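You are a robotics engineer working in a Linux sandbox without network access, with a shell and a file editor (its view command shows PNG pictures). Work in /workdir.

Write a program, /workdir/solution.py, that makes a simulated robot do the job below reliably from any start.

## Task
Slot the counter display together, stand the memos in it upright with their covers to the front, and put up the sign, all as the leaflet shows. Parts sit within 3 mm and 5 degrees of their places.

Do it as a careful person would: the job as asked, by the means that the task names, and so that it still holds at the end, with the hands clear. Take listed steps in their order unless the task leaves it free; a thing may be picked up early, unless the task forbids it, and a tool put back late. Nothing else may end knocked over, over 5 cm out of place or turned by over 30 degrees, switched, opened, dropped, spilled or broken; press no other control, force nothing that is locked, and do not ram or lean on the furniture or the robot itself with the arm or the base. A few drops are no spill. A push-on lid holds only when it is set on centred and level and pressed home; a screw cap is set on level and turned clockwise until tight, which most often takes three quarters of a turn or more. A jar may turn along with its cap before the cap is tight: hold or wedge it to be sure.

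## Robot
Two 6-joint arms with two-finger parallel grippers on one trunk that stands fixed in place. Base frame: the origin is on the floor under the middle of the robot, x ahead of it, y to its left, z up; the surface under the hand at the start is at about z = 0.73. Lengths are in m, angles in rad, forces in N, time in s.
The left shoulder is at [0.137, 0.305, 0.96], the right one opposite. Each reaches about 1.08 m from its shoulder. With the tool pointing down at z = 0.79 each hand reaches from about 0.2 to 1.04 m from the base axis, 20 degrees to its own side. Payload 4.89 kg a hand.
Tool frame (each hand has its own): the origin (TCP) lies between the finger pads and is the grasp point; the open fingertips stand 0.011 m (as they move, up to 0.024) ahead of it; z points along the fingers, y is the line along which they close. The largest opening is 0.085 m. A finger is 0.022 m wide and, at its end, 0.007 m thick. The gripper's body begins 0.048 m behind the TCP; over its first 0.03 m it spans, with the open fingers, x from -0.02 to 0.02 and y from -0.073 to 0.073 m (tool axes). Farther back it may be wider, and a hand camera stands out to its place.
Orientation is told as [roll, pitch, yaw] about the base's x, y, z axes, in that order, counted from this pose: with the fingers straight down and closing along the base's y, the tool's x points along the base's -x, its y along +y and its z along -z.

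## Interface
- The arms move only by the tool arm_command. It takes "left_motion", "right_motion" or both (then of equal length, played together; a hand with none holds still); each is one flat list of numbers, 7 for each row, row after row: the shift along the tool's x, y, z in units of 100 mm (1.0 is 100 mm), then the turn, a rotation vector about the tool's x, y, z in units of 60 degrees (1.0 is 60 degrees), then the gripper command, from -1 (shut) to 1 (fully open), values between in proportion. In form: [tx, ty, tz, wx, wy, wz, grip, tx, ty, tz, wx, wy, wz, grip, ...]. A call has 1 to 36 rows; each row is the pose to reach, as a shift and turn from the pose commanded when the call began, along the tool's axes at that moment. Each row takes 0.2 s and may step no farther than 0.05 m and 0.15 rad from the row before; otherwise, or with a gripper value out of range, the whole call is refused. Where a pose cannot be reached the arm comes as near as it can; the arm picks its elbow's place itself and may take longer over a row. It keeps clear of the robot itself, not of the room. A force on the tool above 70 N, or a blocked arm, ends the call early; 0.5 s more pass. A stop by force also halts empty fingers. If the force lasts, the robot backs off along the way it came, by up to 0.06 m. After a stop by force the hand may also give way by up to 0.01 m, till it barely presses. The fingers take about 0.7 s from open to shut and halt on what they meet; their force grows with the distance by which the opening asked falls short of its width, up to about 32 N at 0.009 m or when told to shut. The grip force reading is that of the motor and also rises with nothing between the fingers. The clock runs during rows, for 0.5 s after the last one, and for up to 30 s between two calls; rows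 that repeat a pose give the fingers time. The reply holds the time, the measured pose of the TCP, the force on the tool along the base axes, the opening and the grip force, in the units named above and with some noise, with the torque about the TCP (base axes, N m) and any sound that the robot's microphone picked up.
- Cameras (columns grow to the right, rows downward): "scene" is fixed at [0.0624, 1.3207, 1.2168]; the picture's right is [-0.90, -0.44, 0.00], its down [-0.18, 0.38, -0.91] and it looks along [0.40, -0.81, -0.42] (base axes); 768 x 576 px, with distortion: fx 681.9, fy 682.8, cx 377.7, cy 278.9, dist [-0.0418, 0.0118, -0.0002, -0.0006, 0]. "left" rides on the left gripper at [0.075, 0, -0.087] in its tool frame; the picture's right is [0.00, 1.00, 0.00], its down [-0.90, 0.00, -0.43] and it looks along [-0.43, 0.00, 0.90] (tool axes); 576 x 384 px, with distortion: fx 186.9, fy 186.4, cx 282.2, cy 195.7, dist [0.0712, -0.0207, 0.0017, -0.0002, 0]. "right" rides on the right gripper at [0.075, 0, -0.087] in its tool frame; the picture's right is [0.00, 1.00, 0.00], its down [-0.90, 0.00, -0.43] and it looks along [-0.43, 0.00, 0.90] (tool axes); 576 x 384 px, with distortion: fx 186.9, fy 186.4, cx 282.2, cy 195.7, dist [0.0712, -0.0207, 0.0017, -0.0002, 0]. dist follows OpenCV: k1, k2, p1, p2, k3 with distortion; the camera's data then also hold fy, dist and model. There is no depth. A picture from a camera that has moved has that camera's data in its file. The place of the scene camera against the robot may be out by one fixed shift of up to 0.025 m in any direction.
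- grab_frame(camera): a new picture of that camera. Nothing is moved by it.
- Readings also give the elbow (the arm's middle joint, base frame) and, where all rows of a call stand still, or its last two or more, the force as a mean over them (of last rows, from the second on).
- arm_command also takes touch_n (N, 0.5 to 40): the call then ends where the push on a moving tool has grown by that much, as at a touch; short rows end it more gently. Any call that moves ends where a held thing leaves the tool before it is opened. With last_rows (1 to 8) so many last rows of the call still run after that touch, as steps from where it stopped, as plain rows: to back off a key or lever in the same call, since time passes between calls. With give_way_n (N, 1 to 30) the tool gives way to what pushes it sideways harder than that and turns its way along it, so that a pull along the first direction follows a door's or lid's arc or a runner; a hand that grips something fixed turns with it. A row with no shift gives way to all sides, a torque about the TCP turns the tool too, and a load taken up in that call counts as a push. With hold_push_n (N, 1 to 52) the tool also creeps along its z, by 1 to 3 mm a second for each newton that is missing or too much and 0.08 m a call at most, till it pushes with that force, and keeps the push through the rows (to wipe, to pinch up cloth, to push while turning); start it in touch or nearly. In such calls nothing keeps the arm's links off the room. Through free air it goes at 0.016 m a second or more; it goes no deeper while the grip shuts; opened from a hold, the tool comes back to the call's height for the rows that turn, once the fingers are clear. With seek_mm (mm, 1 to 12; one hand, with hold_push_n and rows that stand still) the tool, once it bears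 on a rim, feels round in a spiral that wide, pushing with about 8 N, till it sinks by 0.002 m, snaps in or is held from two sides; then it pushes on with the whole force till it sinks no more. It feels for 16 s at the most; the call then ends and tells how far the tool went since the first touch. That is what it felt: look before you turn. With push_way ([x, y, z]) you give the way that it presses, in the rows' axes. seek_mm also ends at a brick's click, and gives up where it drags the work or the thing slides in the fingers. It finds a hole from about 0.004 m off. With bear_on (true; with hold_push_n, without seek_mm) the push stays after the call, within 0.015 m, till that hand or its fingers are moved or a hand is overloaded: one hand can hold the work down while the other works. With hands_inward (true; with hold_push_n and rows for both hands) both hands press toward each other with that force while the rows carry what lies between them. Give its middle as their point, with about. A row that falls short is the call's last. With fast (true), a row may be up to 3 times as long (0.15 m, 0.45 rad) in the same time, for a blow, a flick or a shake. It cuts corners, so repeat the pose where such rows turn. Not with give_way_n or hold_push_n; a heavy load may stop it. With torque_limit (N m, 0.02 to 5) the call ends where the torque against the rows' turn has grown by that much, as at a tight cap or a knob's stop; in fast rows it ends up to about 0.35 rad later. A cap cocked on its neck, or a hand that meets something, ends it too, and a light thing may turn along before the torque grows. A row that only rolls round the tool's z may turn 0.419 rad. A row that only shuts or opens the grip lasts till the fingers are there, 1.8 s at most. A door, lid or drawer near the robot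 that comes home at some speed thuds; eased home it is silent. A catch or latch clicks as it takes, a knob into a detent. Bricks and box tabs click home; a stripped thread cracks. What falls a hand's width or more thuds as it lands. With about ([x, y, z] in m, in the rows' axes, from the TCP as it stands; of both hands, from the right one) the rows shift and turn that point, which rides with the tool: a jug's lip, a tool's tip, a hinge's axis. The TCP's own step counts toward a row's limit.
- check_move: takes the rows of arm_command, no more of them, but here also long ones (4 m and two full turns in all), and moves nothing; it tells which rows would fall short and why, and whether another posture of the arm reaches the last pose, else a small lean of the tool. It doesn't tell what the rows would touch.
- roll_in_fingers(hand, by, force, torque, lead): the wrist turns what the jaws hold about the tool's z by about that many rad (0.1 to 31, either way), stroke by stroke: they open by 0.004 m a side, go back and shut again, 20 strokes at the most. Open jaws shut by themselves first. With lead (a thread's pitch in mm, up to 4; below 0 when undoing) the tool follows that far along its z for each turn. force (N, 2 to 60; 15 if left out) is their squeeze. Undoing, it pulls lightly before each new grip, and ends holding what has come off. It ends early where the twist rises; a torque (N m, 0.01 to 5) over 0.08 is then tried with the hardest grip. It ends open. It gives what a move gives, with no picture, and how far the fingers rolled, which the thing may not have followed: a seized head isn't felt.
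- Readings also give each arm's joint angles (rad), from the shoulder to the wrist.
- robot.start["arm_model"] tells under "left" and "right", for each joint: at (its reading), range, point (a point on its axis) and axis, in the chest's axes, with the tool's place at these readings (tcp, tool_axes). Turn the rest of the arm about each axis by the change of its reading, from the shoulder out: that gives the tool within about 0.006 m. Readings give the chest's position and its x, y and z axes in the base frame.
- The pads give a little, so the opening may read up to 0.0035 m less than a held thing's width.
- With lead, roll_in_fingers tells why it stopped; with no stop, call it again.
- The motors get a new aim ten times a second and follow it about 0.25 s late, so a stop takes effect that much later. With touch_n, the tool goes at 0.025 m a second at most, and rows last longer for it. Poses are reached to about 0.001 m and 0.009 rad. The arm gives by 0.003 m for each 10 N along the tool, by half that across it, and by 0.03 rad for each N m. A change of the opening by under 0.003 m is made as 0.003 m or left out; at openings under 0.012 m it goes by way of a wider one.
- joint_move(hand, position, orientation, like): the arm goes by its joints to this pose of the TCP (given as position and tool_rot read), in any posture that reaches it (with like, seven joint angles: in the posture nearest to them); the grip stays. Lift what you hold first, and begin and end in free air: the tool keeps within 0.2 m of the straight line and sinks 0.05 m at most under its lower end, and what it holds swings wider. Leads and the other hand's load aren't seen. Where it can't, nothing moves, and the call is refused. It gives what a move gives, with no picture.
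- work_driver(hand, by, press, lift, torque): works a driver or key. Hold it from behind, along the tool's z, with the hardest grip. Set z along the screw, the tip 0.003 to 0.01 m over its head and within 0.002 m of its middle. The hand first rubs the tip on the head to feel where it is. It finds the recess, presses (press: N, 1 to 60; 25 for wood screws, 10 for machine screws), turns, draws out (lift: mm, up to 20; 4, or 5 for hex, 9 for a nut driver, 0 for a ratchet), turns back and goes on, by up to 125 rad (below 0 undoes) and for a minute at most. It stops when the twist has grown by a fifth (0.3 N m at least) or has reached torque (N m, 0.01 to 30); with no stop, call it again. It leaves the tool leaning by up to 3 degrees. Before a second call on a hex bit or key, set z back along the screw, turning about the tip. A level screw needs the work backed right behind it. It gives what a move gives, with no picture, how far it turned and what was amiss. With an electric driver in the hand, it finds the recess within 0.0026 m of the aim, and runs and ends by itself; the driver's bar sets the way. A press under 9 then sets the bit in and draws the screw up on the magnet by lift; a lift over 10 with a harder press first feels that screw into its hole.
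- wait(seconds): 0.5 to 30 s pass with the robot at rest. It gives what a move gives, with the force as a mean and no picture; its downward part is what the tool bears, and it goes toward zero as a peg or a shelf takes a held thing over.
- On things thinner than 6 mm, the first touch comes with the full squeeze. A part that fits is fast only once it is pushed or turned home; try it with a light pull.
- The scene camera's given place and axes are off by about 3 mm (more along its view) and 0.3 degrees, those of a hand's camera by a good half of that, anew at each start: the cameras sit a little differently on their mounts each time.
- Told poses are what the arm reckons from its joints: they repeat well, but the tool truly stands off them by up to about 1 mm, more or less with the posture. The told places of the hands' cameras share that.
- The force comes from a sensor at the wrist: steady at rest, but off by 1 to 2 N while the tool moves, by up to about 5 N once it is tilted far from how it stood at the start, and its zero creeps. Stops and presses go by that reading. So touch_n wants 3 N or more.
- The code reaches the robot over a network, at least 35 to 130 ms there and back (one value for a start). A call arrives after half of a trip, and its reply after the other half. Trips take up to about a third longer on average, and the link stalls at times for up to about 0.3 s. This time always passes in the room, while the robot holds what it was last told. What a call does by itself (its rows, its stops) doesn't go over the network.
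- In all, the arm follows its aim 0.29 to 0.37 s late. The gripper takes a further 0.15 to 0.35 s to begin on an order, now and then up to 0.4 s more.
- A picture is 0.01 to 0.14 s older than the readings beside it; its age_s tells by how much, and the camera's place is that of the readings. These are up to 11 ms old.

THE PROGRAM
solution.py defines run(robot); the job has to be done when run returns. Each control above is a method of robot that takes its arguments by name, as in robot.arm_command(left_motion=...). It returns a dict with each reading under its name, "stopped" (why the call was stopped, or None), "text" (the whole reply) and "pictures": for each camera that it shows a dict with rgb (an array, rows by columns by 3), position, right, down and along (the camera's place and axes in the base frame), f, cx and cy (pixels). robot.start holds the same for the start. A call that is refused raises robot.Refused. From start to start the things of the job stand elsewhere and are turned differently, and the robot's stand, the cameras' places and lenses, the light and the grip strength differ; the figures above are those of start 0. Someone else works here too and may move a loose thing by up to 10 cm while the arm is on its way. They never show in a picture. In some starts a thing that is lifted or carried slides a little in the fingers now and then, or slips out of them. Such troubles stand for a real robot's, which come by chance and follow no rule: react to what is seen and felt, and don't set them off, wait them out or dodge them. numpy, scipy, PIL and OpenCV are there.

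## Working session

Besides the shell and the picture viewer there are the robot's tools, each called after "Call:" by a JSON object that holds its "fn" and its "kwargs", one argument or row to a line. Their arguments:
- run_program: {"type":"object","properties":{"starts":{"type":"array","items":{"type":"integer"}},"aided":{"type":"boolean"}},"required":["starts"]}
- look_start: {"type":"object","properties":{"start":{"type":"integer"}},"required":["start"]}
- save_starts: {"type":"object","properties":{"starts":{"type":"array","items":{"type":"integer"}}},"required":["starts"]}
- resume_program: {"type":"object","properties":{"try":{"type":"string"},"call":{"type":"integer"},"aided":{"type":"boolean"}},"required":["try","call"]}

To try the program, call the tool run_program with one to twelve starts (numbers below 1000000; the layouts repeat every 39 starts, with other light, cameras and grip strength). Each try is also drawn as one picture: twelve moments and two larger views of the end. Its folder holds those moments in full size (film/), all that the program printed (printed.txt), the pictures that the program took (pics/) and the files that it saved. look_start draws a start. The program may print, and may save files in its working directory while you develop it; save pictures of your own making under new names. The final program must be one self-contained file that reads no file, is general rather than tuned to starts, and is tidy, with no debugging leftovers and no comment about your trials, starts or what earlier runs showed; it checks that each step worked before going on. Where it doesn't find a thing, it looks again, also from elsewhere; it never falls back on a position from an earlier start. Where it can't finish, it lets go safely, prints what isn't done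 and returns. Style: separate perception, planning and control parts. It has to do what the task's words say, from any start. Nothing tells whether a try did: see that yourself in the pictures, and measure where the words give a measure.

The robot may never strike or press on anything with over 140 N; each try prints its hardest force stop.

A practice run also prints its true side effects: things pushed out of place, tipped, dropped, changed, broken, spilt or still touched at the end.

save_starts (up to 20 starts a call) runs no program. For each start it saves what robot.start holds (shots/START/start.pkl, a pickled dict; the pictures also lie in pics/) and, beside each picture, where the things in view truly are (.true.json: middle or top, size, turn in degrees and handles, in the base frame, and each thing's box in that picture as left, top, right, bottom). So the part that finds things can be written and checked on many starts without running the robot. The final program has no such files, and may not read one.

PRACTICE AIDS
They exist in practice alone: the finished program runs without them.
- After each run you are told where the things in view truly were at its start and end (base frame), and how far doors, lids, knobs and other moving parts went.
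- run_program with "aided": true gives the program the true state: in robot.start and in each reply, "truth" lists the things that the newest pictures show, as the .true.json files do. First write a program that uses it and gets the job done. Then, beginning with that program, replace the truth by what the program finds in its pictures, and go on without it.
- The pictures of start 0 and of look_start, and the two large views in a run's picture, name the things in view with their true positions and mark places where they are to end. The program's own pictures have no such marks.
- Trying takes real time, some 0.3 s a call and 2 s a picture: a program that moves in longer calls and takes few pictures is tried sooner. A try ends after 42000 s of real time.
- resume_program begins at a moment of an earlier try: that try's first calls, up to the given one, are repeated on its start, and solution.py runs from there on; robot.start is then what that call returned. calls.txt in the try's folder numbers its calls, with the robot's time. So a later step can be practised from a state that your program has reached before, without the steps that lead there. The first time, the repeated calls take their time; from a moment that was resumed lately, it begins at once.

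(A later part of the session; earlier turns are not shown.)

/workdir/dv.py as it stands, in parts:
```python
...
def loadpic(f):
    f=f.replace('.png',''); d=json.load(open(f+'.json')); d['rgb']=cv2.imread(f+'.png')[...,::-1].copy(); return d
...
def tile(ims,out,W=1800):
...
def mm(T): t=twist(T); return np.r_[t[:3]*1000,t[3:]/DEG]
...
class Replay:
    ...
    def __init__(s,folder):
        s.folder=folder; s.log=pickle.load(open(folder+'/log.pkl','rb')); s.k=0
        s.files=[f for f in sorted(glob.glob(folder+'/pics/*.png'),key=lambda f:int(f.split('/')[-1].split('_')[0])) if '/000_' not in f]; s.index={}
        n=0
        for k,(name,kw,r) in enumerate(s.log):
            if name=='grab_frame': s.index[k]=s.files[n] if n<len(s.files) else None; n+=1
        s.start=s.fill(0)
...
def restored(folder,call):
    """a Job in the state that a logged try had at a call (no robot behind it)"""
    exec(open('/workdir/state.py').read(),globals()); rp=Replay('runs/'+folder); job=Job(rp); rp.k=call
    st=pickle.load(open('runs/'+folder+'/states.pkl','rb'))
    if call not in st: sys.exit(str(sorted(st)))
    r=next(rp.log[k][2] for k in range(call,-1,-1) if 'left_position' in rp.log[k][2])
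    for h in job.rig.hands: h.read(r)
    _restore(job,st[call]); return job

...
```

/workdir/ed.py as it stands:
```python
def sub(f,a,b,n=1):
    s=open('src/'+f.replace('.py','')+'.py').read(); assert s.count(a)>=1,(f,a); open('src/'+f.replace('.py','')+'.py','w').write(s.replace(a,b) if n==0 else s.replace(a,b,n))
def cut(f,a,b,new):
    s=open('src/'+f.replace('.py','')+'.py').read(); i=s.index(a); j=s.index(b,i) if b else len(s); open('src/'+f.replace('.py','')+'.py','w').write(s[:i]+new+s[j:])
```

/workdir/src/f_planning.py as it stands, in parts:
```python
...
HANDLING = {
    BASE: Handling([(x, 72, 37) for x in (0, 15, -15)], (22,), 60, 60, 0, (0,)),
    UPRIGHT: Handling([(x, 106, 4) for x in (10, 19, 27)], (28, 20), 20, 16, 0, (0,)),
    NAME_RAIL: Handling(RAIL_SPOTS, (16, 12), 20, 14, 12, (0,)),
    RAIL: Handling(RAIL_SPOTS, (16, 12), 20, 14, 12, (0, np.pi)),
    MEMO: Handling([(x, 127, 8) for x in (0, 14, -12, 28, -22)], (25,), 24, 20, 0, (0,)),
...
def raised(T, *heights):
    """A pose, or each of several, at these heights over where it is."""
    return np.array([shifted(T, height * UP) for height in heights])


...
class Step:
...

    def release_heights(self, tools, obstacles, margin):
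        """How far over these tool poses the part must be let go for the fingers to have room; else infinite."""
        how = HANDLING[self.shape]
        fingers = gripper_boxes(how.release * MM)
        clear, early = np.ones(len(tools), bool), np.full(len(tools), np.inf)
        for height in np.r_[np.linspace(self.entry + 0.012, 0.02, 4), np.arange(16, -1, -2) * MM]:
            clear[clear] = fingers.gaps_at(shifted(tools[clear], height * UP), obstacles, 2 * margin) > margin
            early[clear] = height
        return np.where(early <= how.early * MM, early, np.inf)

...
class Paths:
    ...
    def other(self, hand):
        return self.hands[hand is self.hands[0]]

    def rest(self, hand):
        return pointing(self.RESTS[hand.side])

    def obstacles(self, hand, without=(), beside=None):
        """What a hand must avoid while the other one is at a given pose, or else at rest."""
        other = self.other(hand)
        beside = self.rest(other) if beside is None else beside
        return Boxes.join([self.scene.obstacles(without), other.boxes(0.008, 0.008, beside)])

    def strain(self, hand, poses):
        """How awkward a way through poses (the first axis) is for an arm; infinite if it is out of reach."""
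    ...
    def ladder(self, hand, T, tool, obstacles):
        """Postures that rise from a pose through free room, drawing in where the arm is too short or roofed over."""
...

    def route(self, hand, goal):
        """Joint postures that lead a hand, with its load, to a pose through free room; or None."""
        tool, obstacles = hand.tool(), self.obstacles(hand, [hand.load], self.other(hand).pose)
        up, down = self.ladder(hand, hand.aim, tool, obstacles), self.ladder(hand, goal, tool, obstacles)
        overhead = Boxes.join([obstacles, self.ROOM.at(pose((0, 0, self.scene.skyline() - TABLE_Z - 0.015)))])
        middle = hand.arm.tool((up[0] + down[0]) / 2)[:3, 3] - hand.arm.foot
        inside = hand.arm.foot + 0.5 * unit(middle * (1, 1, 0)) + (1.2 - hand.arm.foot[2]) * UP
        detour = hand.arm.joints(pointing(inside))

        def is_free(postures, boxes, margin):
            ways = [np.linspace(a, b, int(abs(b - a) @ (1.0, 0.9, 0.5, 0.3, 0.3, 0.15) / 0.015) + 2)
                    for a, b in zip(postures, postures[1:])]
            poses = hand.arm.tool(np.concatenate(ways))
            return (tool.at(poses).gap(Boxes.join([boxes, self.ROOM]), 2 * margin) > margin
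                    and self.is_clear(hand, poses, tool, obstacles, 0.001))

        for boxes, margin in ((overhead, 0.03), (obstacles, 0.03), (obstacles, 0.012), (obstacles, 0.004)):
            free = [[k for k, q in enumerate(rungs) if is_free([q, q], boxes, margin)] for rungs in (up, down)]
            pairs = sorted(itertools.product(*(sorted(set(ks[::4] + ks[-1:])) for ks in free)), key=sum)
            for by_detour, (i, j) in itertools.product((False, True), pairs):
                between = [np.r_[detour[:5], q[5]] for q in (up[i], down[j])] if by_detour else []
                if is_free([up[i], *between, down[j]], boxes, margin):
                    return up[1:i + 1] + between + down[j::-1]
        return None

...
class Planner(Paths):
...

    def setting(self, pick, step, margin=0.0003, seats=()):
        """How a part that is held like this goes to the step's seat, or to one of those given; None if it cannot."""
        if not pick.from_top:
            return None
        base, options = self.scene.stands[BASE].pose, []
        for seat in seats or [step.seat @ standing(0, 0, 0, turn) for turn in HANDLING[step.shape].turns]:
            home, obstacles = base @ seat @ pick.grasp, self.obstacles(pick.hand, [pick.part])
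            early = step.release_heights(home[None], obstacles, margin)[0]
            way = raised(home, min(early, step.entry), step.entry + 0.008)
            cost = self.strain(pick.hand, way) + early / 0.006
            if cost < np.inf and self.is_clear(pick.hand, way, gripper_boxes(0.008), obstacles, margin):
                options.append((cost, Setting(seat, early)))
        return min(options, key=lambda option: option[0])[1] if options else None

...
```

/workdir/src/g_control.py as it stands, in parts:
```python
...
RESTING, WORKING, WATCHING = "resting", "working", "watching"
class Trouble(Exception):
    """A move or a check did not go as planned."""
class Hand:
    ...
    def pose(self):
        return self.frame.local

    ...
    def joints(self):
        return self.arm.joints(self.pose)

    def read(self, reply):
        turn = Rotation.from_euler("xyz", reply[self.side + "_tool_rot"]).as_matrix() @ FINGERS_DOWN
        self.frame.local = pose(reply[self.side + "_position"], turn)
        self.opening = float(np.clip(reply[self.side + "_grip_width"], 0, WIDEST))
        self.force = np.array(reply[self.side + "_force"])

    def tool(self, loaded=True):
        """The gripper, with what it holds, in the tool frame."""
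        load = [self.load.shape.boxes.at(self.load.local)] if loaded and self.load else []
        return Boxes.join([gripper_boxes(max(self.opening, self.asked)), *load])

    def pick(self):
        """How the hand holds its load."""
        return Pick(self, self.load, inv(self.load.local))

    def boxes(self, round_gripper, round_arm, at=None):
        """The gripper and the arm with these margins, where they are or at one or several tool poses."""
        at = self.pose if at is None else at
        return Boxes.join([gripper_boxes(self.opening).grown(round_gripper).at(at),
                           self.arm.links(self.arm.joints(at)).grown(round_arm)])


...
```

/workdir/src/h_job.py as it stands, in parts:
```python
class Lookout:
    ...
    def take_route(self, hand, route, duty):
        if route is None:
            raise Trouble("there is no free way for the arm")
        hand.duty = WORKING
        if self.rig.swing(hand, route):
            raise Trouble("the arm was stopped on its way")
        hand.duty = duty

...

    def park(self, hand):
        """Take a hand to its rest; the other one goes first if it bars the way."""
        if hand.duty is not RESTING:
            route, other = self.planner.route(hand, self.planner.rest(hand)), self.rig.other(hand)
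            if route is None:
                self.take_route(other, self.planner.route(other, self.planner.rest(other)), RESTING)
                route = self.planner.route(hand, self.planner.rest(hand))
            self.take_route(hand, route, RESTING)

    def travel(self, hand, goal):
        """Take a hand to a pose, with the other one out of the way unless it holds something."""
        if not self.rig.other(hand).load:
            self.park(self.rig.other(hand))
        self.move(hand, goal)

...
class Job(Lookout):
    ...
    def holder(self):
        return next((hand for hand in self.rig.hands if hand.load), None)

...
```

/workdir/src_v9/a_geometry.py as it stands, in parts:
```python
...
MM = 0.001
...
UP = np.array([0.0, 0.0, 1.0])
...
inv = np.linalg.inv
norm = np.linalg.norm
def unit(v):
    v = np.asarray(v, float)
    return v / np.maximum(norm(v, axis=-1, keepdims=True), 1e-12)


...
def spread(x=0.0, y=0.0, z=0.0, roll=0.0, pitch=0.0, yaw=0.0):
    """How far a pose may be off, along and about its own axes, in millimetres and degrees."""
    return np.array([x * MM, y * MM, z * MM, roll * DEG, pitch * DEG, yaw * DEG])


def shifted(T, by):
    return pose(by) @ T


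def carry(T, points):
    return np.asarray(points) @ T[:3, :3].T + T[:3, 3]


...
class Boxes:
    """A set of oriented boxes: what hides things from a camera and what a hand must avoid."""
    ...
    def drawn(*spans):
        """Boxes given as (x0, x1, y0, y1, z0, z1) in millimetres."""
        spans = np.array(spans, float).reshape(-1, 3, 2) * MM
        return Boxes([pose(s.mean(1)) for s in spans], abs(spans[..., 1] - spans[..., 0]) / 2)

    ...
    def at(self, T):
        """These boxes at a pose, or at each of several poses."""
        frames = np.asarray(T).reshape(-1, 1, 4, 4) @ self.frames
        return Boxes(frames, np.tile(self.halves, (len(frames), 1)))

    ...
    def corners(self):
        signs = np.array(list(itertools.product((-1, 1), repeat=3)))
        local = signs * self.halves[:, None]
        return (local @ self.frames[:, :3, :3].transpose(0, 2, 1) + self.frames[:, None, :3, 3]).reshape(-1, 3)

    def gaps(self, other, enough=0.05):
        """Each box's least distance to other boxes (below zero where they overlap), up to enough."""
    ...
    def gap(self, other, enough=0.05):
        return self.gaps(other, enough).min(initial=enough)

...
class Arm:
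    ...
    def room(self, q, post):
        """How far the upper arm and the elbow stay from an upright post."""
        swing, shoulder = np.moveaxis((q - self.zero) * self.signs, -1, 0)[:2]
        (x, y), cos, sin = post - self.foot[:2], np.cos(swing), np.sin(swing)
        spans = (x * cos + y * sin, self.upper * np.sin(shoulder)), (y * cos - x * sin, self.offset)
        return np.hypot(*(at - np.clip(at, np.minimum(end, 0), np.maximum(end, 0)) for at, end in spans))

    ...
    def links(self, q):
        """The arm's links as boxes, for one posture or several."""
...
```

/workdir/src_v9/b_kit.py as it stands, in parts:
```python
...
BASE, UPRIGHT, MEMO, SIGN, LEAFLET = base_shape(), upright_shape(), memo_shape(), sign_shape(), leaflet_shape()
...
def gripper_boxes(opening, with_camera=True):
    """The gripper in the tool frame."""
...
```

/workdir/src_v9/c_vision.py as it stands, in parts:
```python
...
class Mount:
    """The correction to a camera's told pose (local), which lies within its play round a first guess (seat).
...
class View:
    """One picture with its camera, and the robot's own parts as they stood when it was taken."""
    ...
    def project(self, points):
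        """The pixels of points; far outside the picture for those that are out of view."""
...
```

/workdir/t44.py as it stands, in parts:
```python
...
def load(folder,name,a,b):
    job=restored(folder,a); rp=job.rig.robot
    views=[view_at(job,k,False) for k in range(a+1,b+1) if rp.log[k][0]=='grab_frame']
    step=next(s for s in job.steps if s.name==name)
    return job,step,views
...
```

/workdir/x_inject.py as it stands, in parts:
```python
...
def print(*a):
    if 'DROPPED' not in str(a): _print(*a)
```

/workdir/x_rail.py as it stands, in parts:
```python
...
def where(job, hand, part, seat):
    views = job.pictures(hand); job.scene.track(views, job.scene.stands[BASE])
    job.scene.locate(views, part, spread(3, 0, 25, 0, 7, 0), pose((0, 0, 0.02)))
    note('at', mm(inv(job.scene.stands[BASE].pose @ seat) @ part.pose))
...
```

```bash
cd /workdir && export OMP_NUM_THREADS=1; cp -r src src_v10
ls runs/025_start320 runs/025_start320/film; python3 - <<'E'
import cv2,glob
for f in glob.glob('/workdir/runs/025_start320/film/*.png')[:1]+['/workdir/runs/025_start320/film.png']: print(f,cv2.imread(f).shape)
E
for s in 320 335; do echo == $s; grep -n -B7 -A1 "no free way" runs/025_start$s/notes.txt | cut -c1-170 | head -50; done
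```

```text
runs/025_start320:
calls.txt
film
film.png
log.pkl
notes.txt
pics
printed.txt
solution.py
states.pkl

runs/025_start320/film:
00_0s.png
01_479s.png
02_701s.png
03_870s.png
04_991s.png
05_1053s.png
06_1122s.png
07_1195s.png
08_1275s.png
09_1325s.png
10_1343s.png
11_1370s.png
/workdir/runs/025_start320/film/04_991s.png (400, 640, 3)
/workdir/runs/025_start320/film.png (1000, 1280, 3)
== 320
395-[470] held 0.39 [ 0.03  0.    0.02  0.02 -0.05 -0.02]
396-[470] slid -4.00 [ 0.13  0.24  0.38  0.15 -0.06  0.27] [-0.1 -0.4  0.4] 0.39
397-[475] track base 0.70 1828 [0.23 0.23 0.03] | 0.73 901 [-0.1 -0.1  0.2] | 0.68 1092 [-0.2 -0.4 -0.1] | 0.68 794 [ 0.6  0.6 -0.2]
398-[475] locate memo 0.79 0.75 0.75 0.71 0.54 0.71 [ 0.01 -0.05 -0.01 -0.02  0.01 -0.01] 0.85/78 0.71/117 0.83/95
399-[475] sits memo 0.79 [0.41 0.25 0.36] 0.38 [-0.09  0.02  0.23]
400-[475] STATE 
401-[475] == teal memo of row 1 left [  0.     0.   125.96   0.   180.     0.  ]
402:[475] TROUBLE teal memo of row 1 there is no free way for the arm
403-[475] STATE 
--
629-[729] held 0.44 [ 0.07  0.01 -0.04  0.04  0.    0.03]
630-[729] slid -4.00 [ 1.33 -0.06  0.33  0.01 -0.26  0.27] [-1.   0.3  1.2] 0.44
631-[734] track base 0.74 2641 [-0.05  0.13  0.  ] | 0.77 887 [-0.1 -0.2  0.4] | 0.71 1169 [-0.4 -0.3  0.4] | 0.75 939 [ 0.5  0.2 -0.4]
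632-[734] locate memo 0.72 0.68 0.68 0.65 0.44 0.65 [-0.07 -0.33  0.02 -0.09  0.05  0.1 ] 0.61/54 0.75/78 0.78/75
633-[734] sits memo 0.72 [ 1.13  0.22 -0.1 ] 0.01 [ 0.42 -0.12  0.65]
634-[734] STATE 
635-[734] == purple memo of row 3 left [  0.     0.   125.96   0.   180.     0.  ]
636:[734] TROUBLE purple memo of row 3 there is no free way for the arm
637-[734] STATE 
638-[735] == purple memo of row 3 left [  0.     0.   125.96 180.    -0.     0.  ]
639:[735] TROUBLE purple memo of row 3 there is no free way for the arm
640-[735] STATE 
641-[736] == purple memo of row 3 left [  0.     0.   125.96   0.   180.     0.  ]
642:[736] TROUBLE purple memo of row 3 there is no free way for the arm
643-[736] STATE 
644-[737] == purple memo of row 3 left [  0.     0.   125.96 180.    -0.     0.  ]
645:[737] TROUBLE purple memo of row 3 there is no free way for the arm
646-[737] STATE 
647-[738] == purple memo of row 3 left [  -0.29    0.    126.     -0.   -164.     -0.  ]
648:[738] TROUBLE purple memo of row 3 there is no free way for the arm
649-[738] STATE 
650-[739] == purple memo of row 3 left [  0.29  -0.   126.   178.25  -0.    25.05]
651:[739] TROUBLE purple memo of row 3 there is no free way for the arm
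652-[739] STATE 
== 335
646-[783] held 0.49 [-0.06 -0.    0.01  0.02 -0.01 -0.02]
647-[783] slid -4.00 [ 0.35  0.91  0.41  0.24 -0.1  -0.03] [-0.1  0.7  1. ] 0.49
648-[788] track base 0.78 1856 [ 0.15 -0.08 -0.02] | 0.75 760 [-0.2 -0.3  0.6] | 0.73 566 [ 0.3 -0.3 -1.3] | 0.79 1135 [ 0.5  0.1 -1.6]
649-[788] locate memo 0.84 0.80 0.80 0.76 0.58 0.76 [ 0.12 -0.2   0.02 -0.11 -0.04  0.11] 0.78/62 0.82/93 0.89/114
650-[788] sits memo 0.84 [0.3  0.48 0.4 ] 0.59 [-0.32 -0.23  0.76]
651-[788] STATE 
652-[788] == sign left [  0.     0.   125.96   0.   180.     0.  ]
653:[788] TROUBLE sign there is no free way for the arm
654-[788] STATE 
655-[789] == sign left [  0.     0.   125.96 180.    -0.     0.  ]
656:[789] TROUBLE sign there is no free way for the arm
657-[789] STATE 
658-[790] == sign left [  0.     0.   125.96   0.   180.     0.  ]
659:[790] TROUBLE sign there is no free way for the arm
660-[790] STATE 
661-[791] == sign left [  0.     0.   125.96 180.    -0.     0.  ]
662:[791] TROUBLE sign there is no free way for the arm
663-[791] STATE 
```

View /workdir/runs/025_start320/film.png

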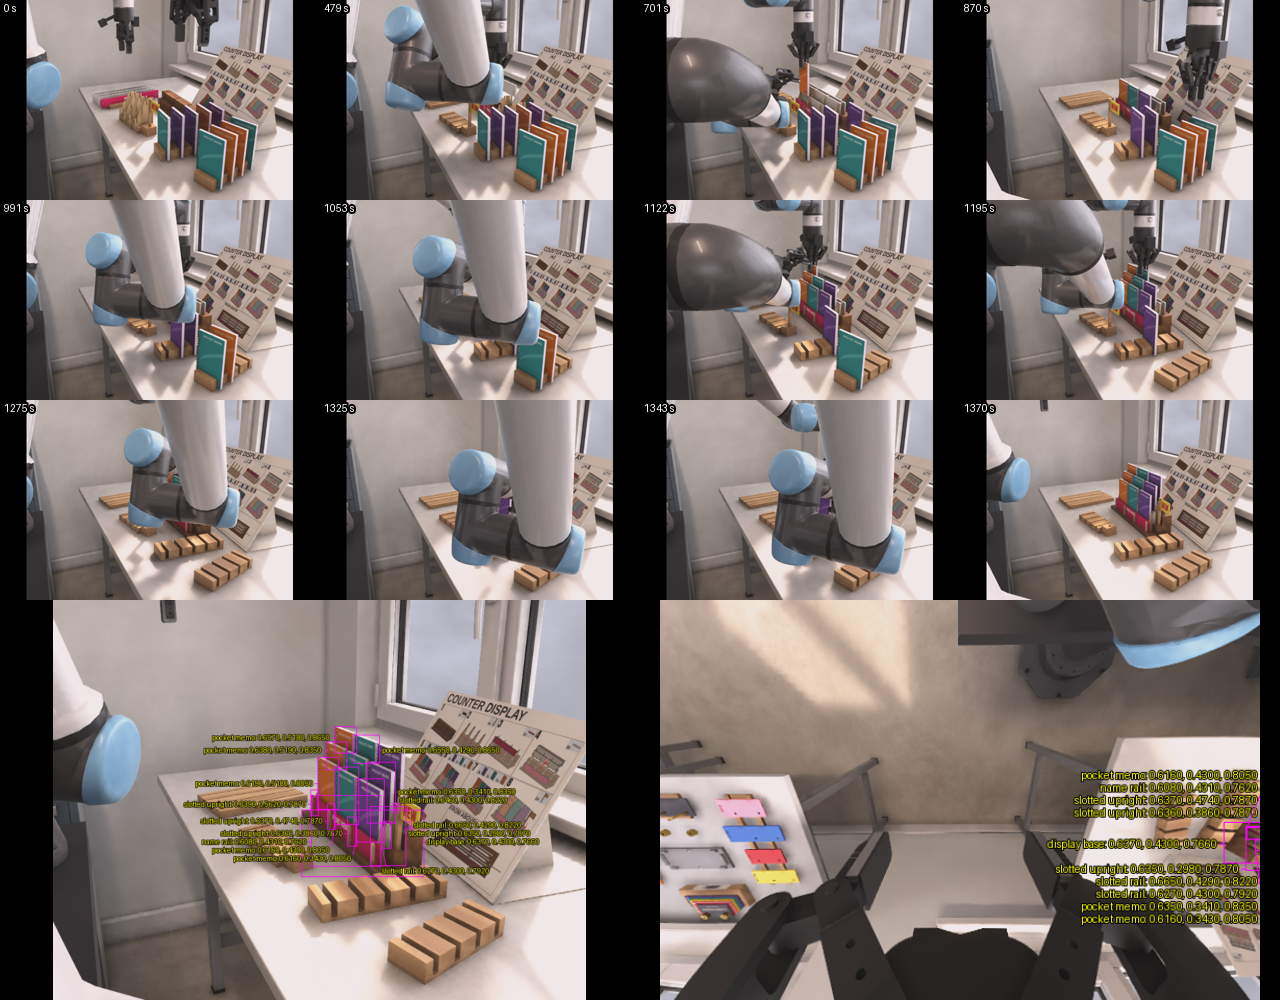

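```bash
cd /workdir && export OMP_NUM_THREADS=1; ulimit -v 1800000; cat > t61.py <<'E'
from dv import *
import time
for a in sys.argv[1:]:
    f,k=a.split(':'); job=restored(f,int(k)); P=job.planner
    print('==',a)
    for h in job.rig.hands:
        o=P.other(h); tool,ob=h.tool(),P.obstacles(h,[h.load],o.pose)
        up=P.ladder(h,h.aim,tool,ob); t=time.time(); r=P.route(h,P.rest(h))
        q=h.arm.joints(h.aim); links=h.arm.links(q); T=h.aim
        print(h.side,h.duty,mm(h.aim).round(),'ladder',len(up),'route',r and len(r),'%.1fs'%(time.time()-t),'strain',P.strain(h,T[None]))
        print('    tool-things %.1f tool-other %.1f links-things %.1f links-other %.1f links-table %.1f room %.3f'%(*[1000*x for x in (tool.at(T).gap(job.scene.obstacles([h.load])),tool.at(T).gap(o.boxes(.008,.008)),links.gap(job.scene.obstacles([h.load])),links.gap(o.boxes(.008,.008)),links.gap(P.TABLE))],h.arm.room(q,P.MAST)), links.gaps(o.boxes(.008,.008))*1000)
E
python3 t61.py 025_start320:475 025_start320:734 025_start320:737 025_start335:788 025_start335:791
```

```text
== 025_start320:475
left working [619. 518. 908. 127. 127.  -0.] ladder 30 route None 0.1s strain 0.0
    tool-things 15.0 tool-other 50.0 links-things 50.0 links-other 38.0 links-table 50.0 room 0.340 [38.03 50.   50.   50.   50.   50.  ]
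right watching [521. 422. 867. 101.  78.  86.] ladder 11 route None 1.1s strain 0.13251128066430873
    tool-things 31.2 tool-other 50.0 links-things 25.8 links-other 43.8 links-table 50.0 room 0.151 [50.   50.   50.   43.83 50.   50.  ]
== 025_start320:734
left working [656. 429. 969. 127. 127.  -1.] ladder 25 route None 0.9s strain 0.0
    tool-things 16.2 tool-other 50.0 links-things 50.0 links-other 50.0 links-table 50.0 room 0.323 [50. 50. 50. 50. 50. 50.]
right watching [ 521.  425.  941. -112.   30.  -60.] ladder 12 route None 0.5s strain 0.0
    tool-things 31.3 tool-other 50.0 links-things 50.0 links-other 50.0 links-table 50.0 room 0.169 [50. 50. 50. 50. 50. 50.]
== 025_start320:737
left working [656. 429. 993. 127. 127.  -1.] ladder 23 route None 0.8s strain 0.0
    tool-things 40.2 tool-other 50.0 links-things 50.0 links-other 50.0 links-table 50.0 room 0.323 [50. 50. 50. 50. 50. 50.]
right watching [ 521.  425.  941. -112.   30.  -60.] ladder 14 route None 0.5s strain 0.0
    tool-things 31.3 tool-other 50.0 links-things 50.0 links-other 50.0 links-table 50.0 room 0.169 [50. 50. 50. 50. 50. 50.]
== 025_start335:788
left working [ 605.  544.  968. -128.  126.    0.] ladder 25 route None 0.1s strain 0.0
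    tool-things 15.5 tool-other 50.0 links-things 50.0 links-other 25.9 links-table 50.0 room 0.345 [25.93 50.   50.   50.   50.   50.  ]
right watching [ 474.  507.  941. -113.   15.  -50.] ladder 11 route None 0.5s strain 0.0
    tool-things 50.0 tool-other 50.0 links-things 40.7 links-other 33.1 links-table 50.0 room 0.159 [50.   50.   50.   33.1  38.36 50.  ]
== 025_start335:791
left working [ 605.  544.  992. -128.  126.    0.] ladder 23 route None 0.1s strain 0.0
    tool-things 39.3 tool-other 50.0 links-things 50.0 links-other 27.1 links-table 50.0 room 0.345 [27.12 50.   50.   50.   50.   50.  ]
right watching [ 474.  507.  941. -113.   15.  -50.] ladder 12 route None 0.5s strain 0.0
    tool-things 50.0 tool-other 50.0 links-things 40.7 links-other 34.2 links-table 50.0 room 0.159 [50.   50.   50.   34.17 37.85 50.  ]
```

```bash
cd /workdir && for s in 339 312; do echo == $s; grep -n -B12 -A4 "cannot be brought" runs/025_start$s/notes.txt | grep -v -E "track|stands|STATE" | cut -c1-190 | head -40; done; for s in 325 337 339 317; do echo == $s; grep -B5 "hard to see" runs/025_start$s/notes.txt | grep -E "stands|lost|TROUBLE" | cut -c1-150; done
```

```text
== 339
344-[421] lean [ 0.   -0.16  0.   -0.3  -0.   -0.01]
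345-[423] settle 0 0.95
346-[424] gripped 4.00 [-0.5  0.4  0.6] [ 0.05 -0.4   1.45  0.29 -0.11  0.09]
348-[426] lifted [ 0.4  0.9 -0.7] 0.87 221 0.86 202
349-[427] watcher [ 97.78 144.2  152.75]
352-[432] locate rail 0.67 0.63 [ 0.76 -0.23  0.75  0.25 -0.09  0.14] 0.85/46 0.64/220 0.00/0
353-[432] held 1.26 [ 0.06 -0.   -0.01  0.01  0.01 -0.03]
354:[432] TROUBLE rail 3 the part cannot be brought to its seat as it is held
356-[433] handover [ 550.57  300.71 1085.66 -137.86 -115.46    0.29] [ 114.05   -0.     51.13 -177.27    0.     31.26]
357-[439] locate rail 0.50 0.52 [ 6.19 -0.96 -1.53  0.24  0.15 -0.19] 0.52/93 0.58/229
358-[439] locate rail 0.58 0.54 0.20 0.18 0.12 0.17 0.11 0.09 0.16 0.18 0.22 0.29 0.29 0.41 0.54 0.50 0.23 0.41 0.23 0.27 0.25 0.28 0.25 0.27 0.21 0.22 0.27 0.26 0.25 0.23 [ 0.97 -0.6   0.17
== 312
316-[379] gripped 4.00 [ 0.  -0.2  0.5] [ 0.05 -0.09  0.95  0.23 -0.29 -0.13]
318-[381] lifted [ 0.2  0.5 -0.9] 0.85 219 0.83 217
319-[382] watcher [-187.45 -225.94  223.09]
322-[386] locate rail 0.70 0.67 [ 0.26 -0.3   0.39 -0.06 -0.12 -0.17] 0.85/46 0.64/239 0.73/235
323-[386] held 1.03 [-0.13 -0.04  0.14 -0.37 -0.06 -0.01]
326-[390] locate rail 0.71 0.67 [ 0.41 -0.25 -0.15 -0.05  0.16  0.1 ] 0.89/44 0.58/239 0.82/237
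327-[390] held 0.76 [-0.09 -0.01 -0.07 -0.15  0.    0.02]
328:[390] TROUBLE rail 3 the part cannot be brought to its seat as it is held
330-[394] watcher [200.14 145.26 133.3 ]
333-[399] locate rail 0.73 0.69 [-0.92  0.57  0.58  0.11  0.01 -0.08] 0.91/47 0.66/234 0.77/236
334-[399] held 1.34 [ 0.34  0.05 -0.06  0.51  0.03  0.08]
335:[399] TROUBLE rail 3 the part cannot be brought to its seat as it is held
337-[400] handover [ 549.99  299.91 1026.08   89.78  155.69   -0.22] [ 114.82   -0.     50.82 -176.07    0.     37.42]
338-[406] locate rail 0.62 0.58 [ 0.6  -0.2   0.12  0.58  0.12 -0.3 ] 0.48/102 0.68/216
339-[411] settle 2 0.39
== 325
[843] stands 0.30/402 0.79/424 0.80/192 0.81/317 0.78/2168 0.39/278
[849] TROUBLE sign the rail rack was hard to see
== 337
[722] stands 0.28/587 0.80/390 0.76/363 0.73/523 0.76/2686 0.36/282
[728] TROUBLE purple memo of row 3 the rail rack was hard to see
== 339
[499] stands 0.77/480 0.77/377 0.16/601 0.82/172 0.76/754 0.60/110
[506] TROUBLE orange memo of row 1 the short memo rack was hard to see
[517] stands 0.79/380 0.22/408 0.31/600 0.80/142 0.74/748 0.45/105
[524] TROUBLE orange memo of row 1 the long memo rack was hard to see
== 317
[256] stands 0.29/258 0.77/804 0.89/147 0.73/607 0.63/1770 0.35/228
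[262] TROUBLE name rail the rail rack was hard to see
```

```bash
cd /workdir && export OMP_NUM_THREADS=1; ulimit -v 1800000; cat > t62.py <<'E'
from dv import *
for a in sys.argv[1:]:
    f,k=a.split(':'); job=restored(f,int(k)); P=job.planner; h=job.holder(); step=next(s for s in job.steps if not s.done); pk=h.pick()
    base=job.scene.stands[BASE].pose; home=base@step.home@pk.grasp; ob=P.obstacles(h,[pk.part]); F=gripper_boxes(HANDLING[step.shape].release*MM)
    print(a,h.side,mm(pk.grasp),P.setting(pk,step))
    print('  ',[ (z,round(F.at(shifted(home,z*MM*UP)).gap(ob)*1000,1)) for z in range(8,20,2)], P.strain(h,raised(home,.012,step.entry+.008)))
E
python3 t62.py 025_start339:432 025_start312:390 025_start312:399; grep -E "== rail 3" runs/025_start3{39,12}/notes.txt; grep -n "0.0012" src/*.py | cut -c1-170
```

```text
025_start339:432 left [ -0.8    0.43  45.66   0.16 179.97  -0.4 ] None
   [(8, np.float64(-3.0)), (10, np.float64(-2.8)), (12, np.float64(-0.8)), (14, np.float64(1.2)), (16, np.float64(3.2)), (18, np.float64(3.7))] 0.0
025_start312:390 left [ -0.48   0.07  46.59  -0.1  179.72   1.01] Setting(seat=array([[-1.  , -0.  ,  0.  ,  0.  ],
       [ 0.  , -1.  ,  0.  ,  0.03],
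       [ 0.  ,  0.  ,  1.  ,  0.07],
       [ 0.  ,  0.  ,  0.  ,  1.  ]]), early=np.float64(0.012))
   [(8, np.float64(-3.0)), (10, np.float64(-1.9)), (12, np.float64(0.1)), (14, np.float64(2.1)), (16, np.float64(3.9)), (18, np.float64(3.9))] 0.0
025_start312:399 left [  0.07  -0.05  46.08  -0.1  179.69   0.03] None
   [(8, np.float64(-3.2)), (10, np.float64(-2.1)), (12, np.float64(-0.1)), (14, np.float64(1.9)), (16, np.float64(3.6)), (18, np.float64(3.6))] 0.0
runs/025_start339/notes.txt:[414] == rail 3 left [  0.     0.    47.85   0.   180.     0.  ]
runs/025_start312/notes.txt:[369] == rail 3 left [  0.     0.    47.85   0.   180.     0.  ]
src/f_planning.py:177:        costs = costs + self.release_heights(self.seat @ holds, self.display, 0.0012) / 0.006
src/f_planning.py:384:                if self.meeting(pick, step, handovers > 1) if handovers else self.setting(pick, step, 0.0012):
src/f_planning.py:439:        found = self.exchange(pick, *for_seat, lambda taking: self.setting(taking, step, 0.0012))
src/h_job.py:398:                while self.height(step) > max(goal + 0.003, 0.0012):
```

```bash
cd /workdir && export OMP_NUM_THREADS=1; ulimit -v 1800000; cat > e_tmp.py <<'E'
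from ed import *
sub('f_planning','''    def release_heights(self, tools, obstacles, margin):
        """How far over these tool poses the part must be let go for the fingers to have room; else infinite."""
        how = HANDLING[self.shape]
''','''    def release_heights(self, tools, obstacles, spare):
        """How far over these tool poses the part must be let go for the fingers to have room; else infinite.

        With spare, some room is kept for the errors of a grasp that is still to be made.
        """
        how, (margin, over) = HANDLING[self.shape], (0.0012, 0) if spare else (0.0003, 2)
''')
sub('f_planning','''np.where(early <= how.early * MM, early, np.inf)''','''np.where(early <= (how.early + over) * MM, early, np.inf)''')
sub('f_planning','''self.release_heights(self.seat @ holds, self.display, 0.0012)''','''self.release_heights(self.seat @ holds, self.display, True)''')
sub('f_planning','''    def setting(self, pick, step, margin=0.0003, seats=()):''','''    def setting(self, pick, step, spare=False, seats=()):''')
sub('f_planning','''            early = step.release_heights(home[None], obstacles, margin)[0]''','''            early = step.release_heights(home[None], obstacles, spare)[0]''')
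sub('f_planning','''gripper_boxes(0.008), obstacles, margin):''','''gripper_boxes(0.008), obstacles, 0.0012 if spare else 0.0003):''')
sub('f_planning','''self.setting(pick, step, 0.0012):''','''self.setting(pick, step, spare=True):''')
sub('f_planning','''self.setting(taking, step, 0.0012))''','''self.setting(taking, step, spare=True))''')
sub('f_planning','''    def route(self, hand, goal):
''','''    def climb(self, hand):
        """Joint postures that lead a hand, with its load, up as far as it has room."""
        return self.ladder(hand, hand.aim, hand.tool(), self.obstacles(hand, [hand.load], self.other(hand).pose))

    def route(self, hand, goal):
''')
sub('f_planning','''        up, down = self.ladder(hand, hand.aim, tool, obstacles), self.ladder(hand, goal, tool, obstacles)
''','''        up, down = self.climb(hand), self.ladder(hand, goal, tool, obstacles)
''')
cut('h_job','''    def park(self, hand):''','''    def travel(self, hand, goal):''','''    def send_to_rest(self, hand):
        """Take a hand to its rest if the way is free. Returns whether it is there."""
        route = hand.duty is not RESTING and self.planner.route(hand, self.planner.rest(hand))
        if route:
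            self.take_route(hand, route, RESTING)
        return hand.duty is RESTING

    def park(self, hand):
        """Take a hand to its rest. Where the arms bar each other's way, the other one goes first, or they rise."""
        for rising in (None, *sorted(self.rig.hands, key=lambda each: -each.pose[2, 3])):
            if rising:
                self.take_route(rising, self.planner.climb(rising), WORKING)
            if self.send_to_rest(hand) or (self.send_to_rest(self.rig.other(hand)) and self.send_to_rest(hand)):
                return
        raise Trouble("there is no free way for the arm")

''')
E
python3 e_tmp.py; python3 t62.py 025_start339:432 025_start312:399 | grep -v "(8" | cut -c1-140; cat > t63.py <<'E'
from dv import *
for a in sys.argv[1:]:
    f,k=a.split(':')
    for first in (0,1):
        job=restored(f,int(k)); P=job.planner
        def swing(h,ps):
            h.aim=h.frame.local=h.arm.tool(ps[-1]); print('  ',h.side,len(ps),mm(h.aim)[:3].round(),end=';')
        job.rig.swing=swing
        print(a,job.rig.hands[first].side,end=' ')
        try: job.park(job.rig.hands[first]); print('ok')
        except Trouble as t: print(t)
E
python3 t63.py 025_start320:475 025_start320:734 025_start335:788
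```

```text
025_start339:432 left [ -0.8    0.43  45.66   0.16 179.97  -0.4 ] Setting(seat=array([[1.  , 0.  , 0.  , 0.  ],
       [0.  , 1.  , 0.  , 0.03],
       [0.  , 0.  , 1.  , 0.07],
       [0.  , 0.  , 0.  , 1.  ]]), early=np.float64(0.014))
025_start312:399 left [  0.07  -0.05  46.08  -0.1  179.69   0.03] Setting(seat=array([[1.  , 0.  , 0.  , 0.  ],
       [0.  , 1.  , 0.  , 0.03],
       [0.  , 0.  , 1.  , 0.07],
       [0.  , 0.  , 0.  , 1.  ]]), early=np.float64(0.014))
025_start320:475 left    left 30 [ 619.  518. 1256.];   right 8 [ 360. -560. 1160.];   left 1 [ 340.  580. 1160.];ok
025_start320:475 right    left 30 [ 619.  518. 1256.];   right 8 [ 360. -560. 1160.];ok
025_start320:734 left    left 25 [ 656.  429. 1257.];   right 7 [ 360. -560. 1160.];   left 1 [ 340.  580. 1160.];ok
025_start320:734 right    left 25 [ 656.  429. 1257.];   right 7 [ 360. -560. 1160.];ok
025_start335:788 left    left 25 [ 605.  544. 1256.];   right 7 [ 360. -560. 1160.];   left 1 [ 340.  580. 1160.];ok
025_start335:788 right    left 25 [ 605.  544. 1256.];   right 7 [ 360. -560. 1160.];ok
```

```bash
cd /workdir && export OMP_NUM_THREADS=1; cat > ends.py <<'E'
"""ends.py RUN : the last front view of the display in each try of a run"""
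from dv import *
ims=[]
for f in sorted(glob.glob('runs/%s_*'%sys.argv[1])):
    pics=[p for p in sorted(glob.glob(f+'/pics/*.png'),key=lambda p:int(p.split('/')[-1].split('_')[0])) if 'scene' not in p]
    st=pickle.load(open(f+'/states.pkl','rb')); d=st[max(st)]; B=d['bodies'][d['stands']['base']][1]
    best=None
    for p in pics[-3:]:
        v=View(loadpic(p),Mount(spread(1,1,1,1,1,1)),Boxes()); e=carry(inv(B),v.pose[:3,3])
        if best is None or e[1]<best[0]: best=(e[1],v)
    v=best[1]; px=v.project(carry(B,Boxes.drawn((-175,225,-50,50,0,205)).corners()))
    c=px.mean(0); up=v.project(carry(B,np.array([[-.1,0,.1],[.1,0,.1]]))); a=np.degrees(np.arctan2(*(up[1]-up[0])[::-1])); s=430/np.ptp(px@unit(up[1]-up[0]))
    M=cv2.getRotationMatrix2D(tuple(c),a,s); M[:,2]+=np.array([220,150])-c
    im=cv2.warpAffine(v.rgb[...,::-1].copy(),M,(440,300),flags=cv2.INTER_CUBIC); cv2.putText(im,f[-3:],(5,20),0,.7,(0,0,255),2); ims.append(im)
tile(ims,'v/a.jpg',W=1760)
E
python3 ends.py 025; for f in runs/025_*; do echo $f $(grep review $f/notes.txt | awk '{print $(NF-1)}' | sort -n | head -2) $(grep "sits sign" $f/notes.txt | tail -1); done
```

```text
runs/025_start312 0.72 0.74 [832] sits sign 0.76 [ 2.91 -0.68 -0.56] 0.01 [-0.01 1.65 0. ]
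runs/025_start314 0.67 0.67 [833] sits sign 0.73 [ 2.48 -0.45 -0.15] 0.66 [0.56 2.2 0.5 ]
runs/025_start317 0.59 0.60 [809] sits sign 0.73 [ 2.94 -0.09 -0.36] 0.42 [-0.28 2.19 -0.31]
runs/025_start318 0.56 0.56 [824] sits sign 0.78 [ 2.7 0.12 -0.56] 0.19 [-0.21 2.1 0.46]
runs/025_start320 0.65 0.66 [814] sits sign 0.72 [ 2.87 0.05 -0.25] 0.52 [-0.1 2.17 0.24]
runs/025_start321 0.60 0.63 [814] sits sign 0.74 [ 3.08 -0.75 -0.65] 0.17 [0.74 2.18 0.12]
runs/025_start325 0.70 0.72 [876] sits sign 0.74 [ 2.72 -0.36 -0.45] 0.33 [0.06 2.22 0.08]
runs/025_start326 0.66 0.66 [779] sits sign 0.62 [ 0.78 -0.03 -0.17] -0.15 [-0.1 -0.03 -0.51]
runs/025_start335 0.67 0.69 [833] sits sign 0.77 [ 2.88 -1.01 -0.68] -0.09 [-0.17 1.7 -0.31]
runs/025_start337 0.66 0.66 [791] sits sign 0.77 [ 2.44 -0.23 -0.36] 0.47 [-0.25 2.31 -0.18]
runs/025_start339 0.74 0.74 [892] sits sign 0.78 [ 2.3 0.03 -0.23] 0.60 [ 0.33 2.29 -0.07]
runs/025_start343 0.62 0.65 [787] sits sign 0.68 [ 3.05 -0.1 -0.69] 0.21 [ 0.87 2.36 -0.53]
```

View /workdir/v/a.jpg

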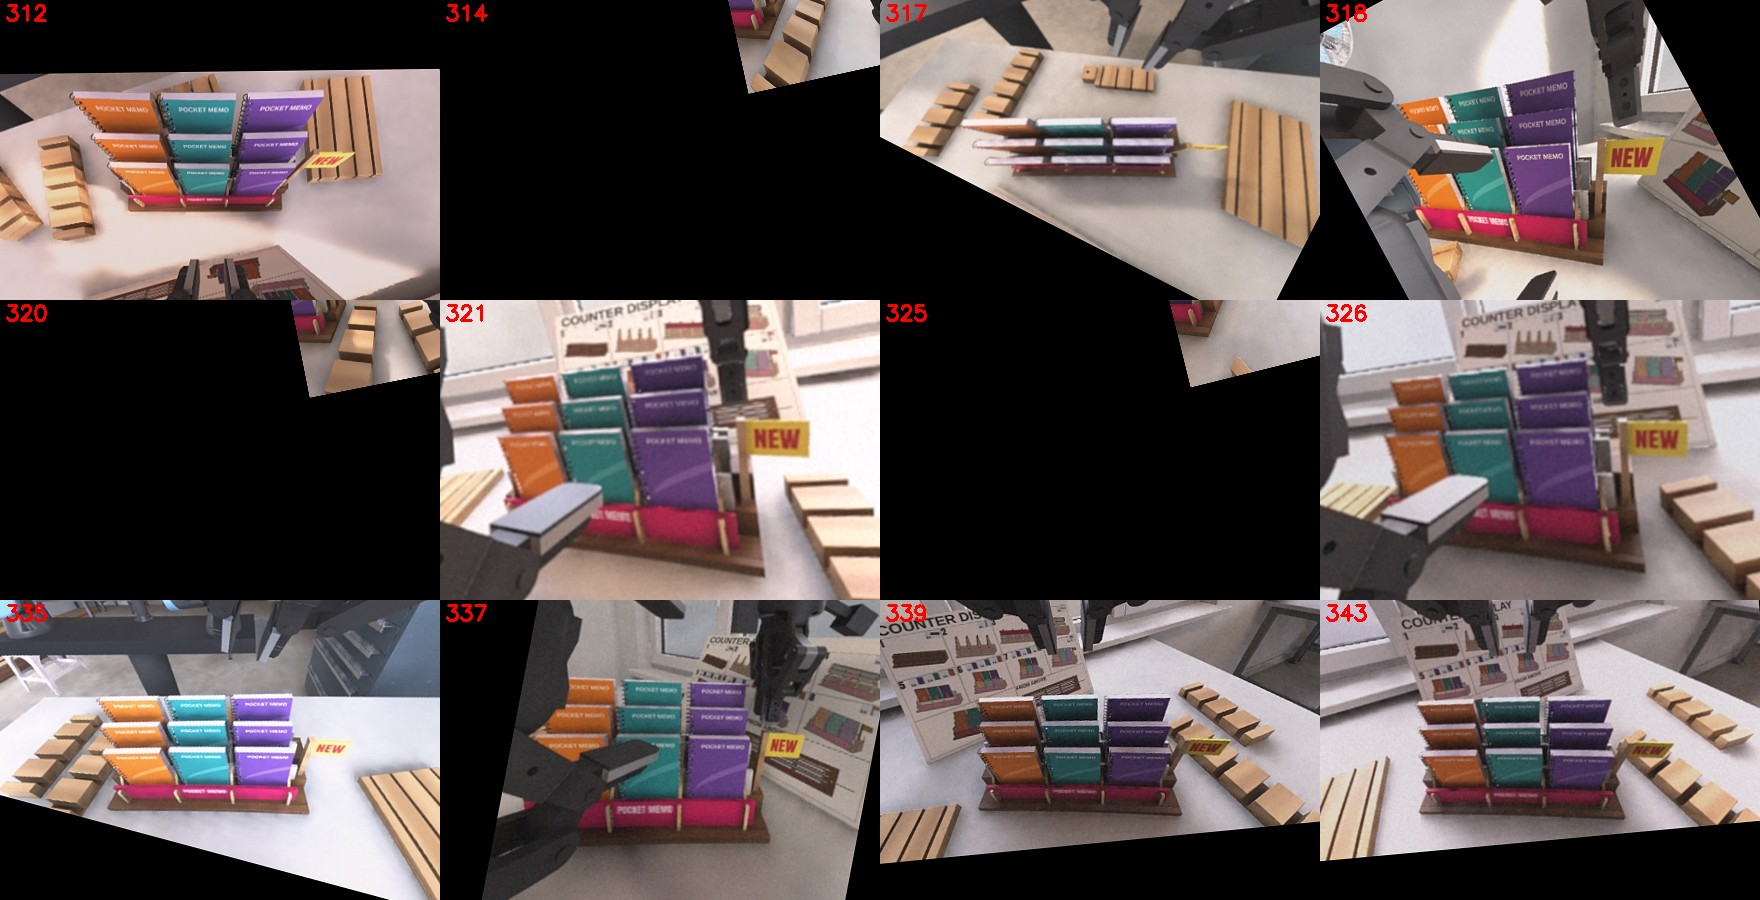

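```bash
cd /workdir && export OMP_NUM_THREADS=1; sed -i 's/for p in pics\[-3:\]:/for p in pics[-2:]:/' ends.py; python3 - <<'E'
s=open('/workdir/ends.py').read()
s=s.replace("px=v.project(carry(B,Boxes.drawn((-175,225,-50,50,0,205)).corners()))","px=v.project(carry(B,Boxes.drawn((-150,190,-30,30,20,170)).corners()))").replace("s=430/np.ptp(px@unit(up[1]-up[0]))","s=250/norm(up[1]-up[0])*.85; c=v.project(carry(B,np.array([[.025,0,.105]])))[0]")
open('/workdir/ends.py','w').write(s)
E
python3 ends.py 025
```

```text
(no output)
```

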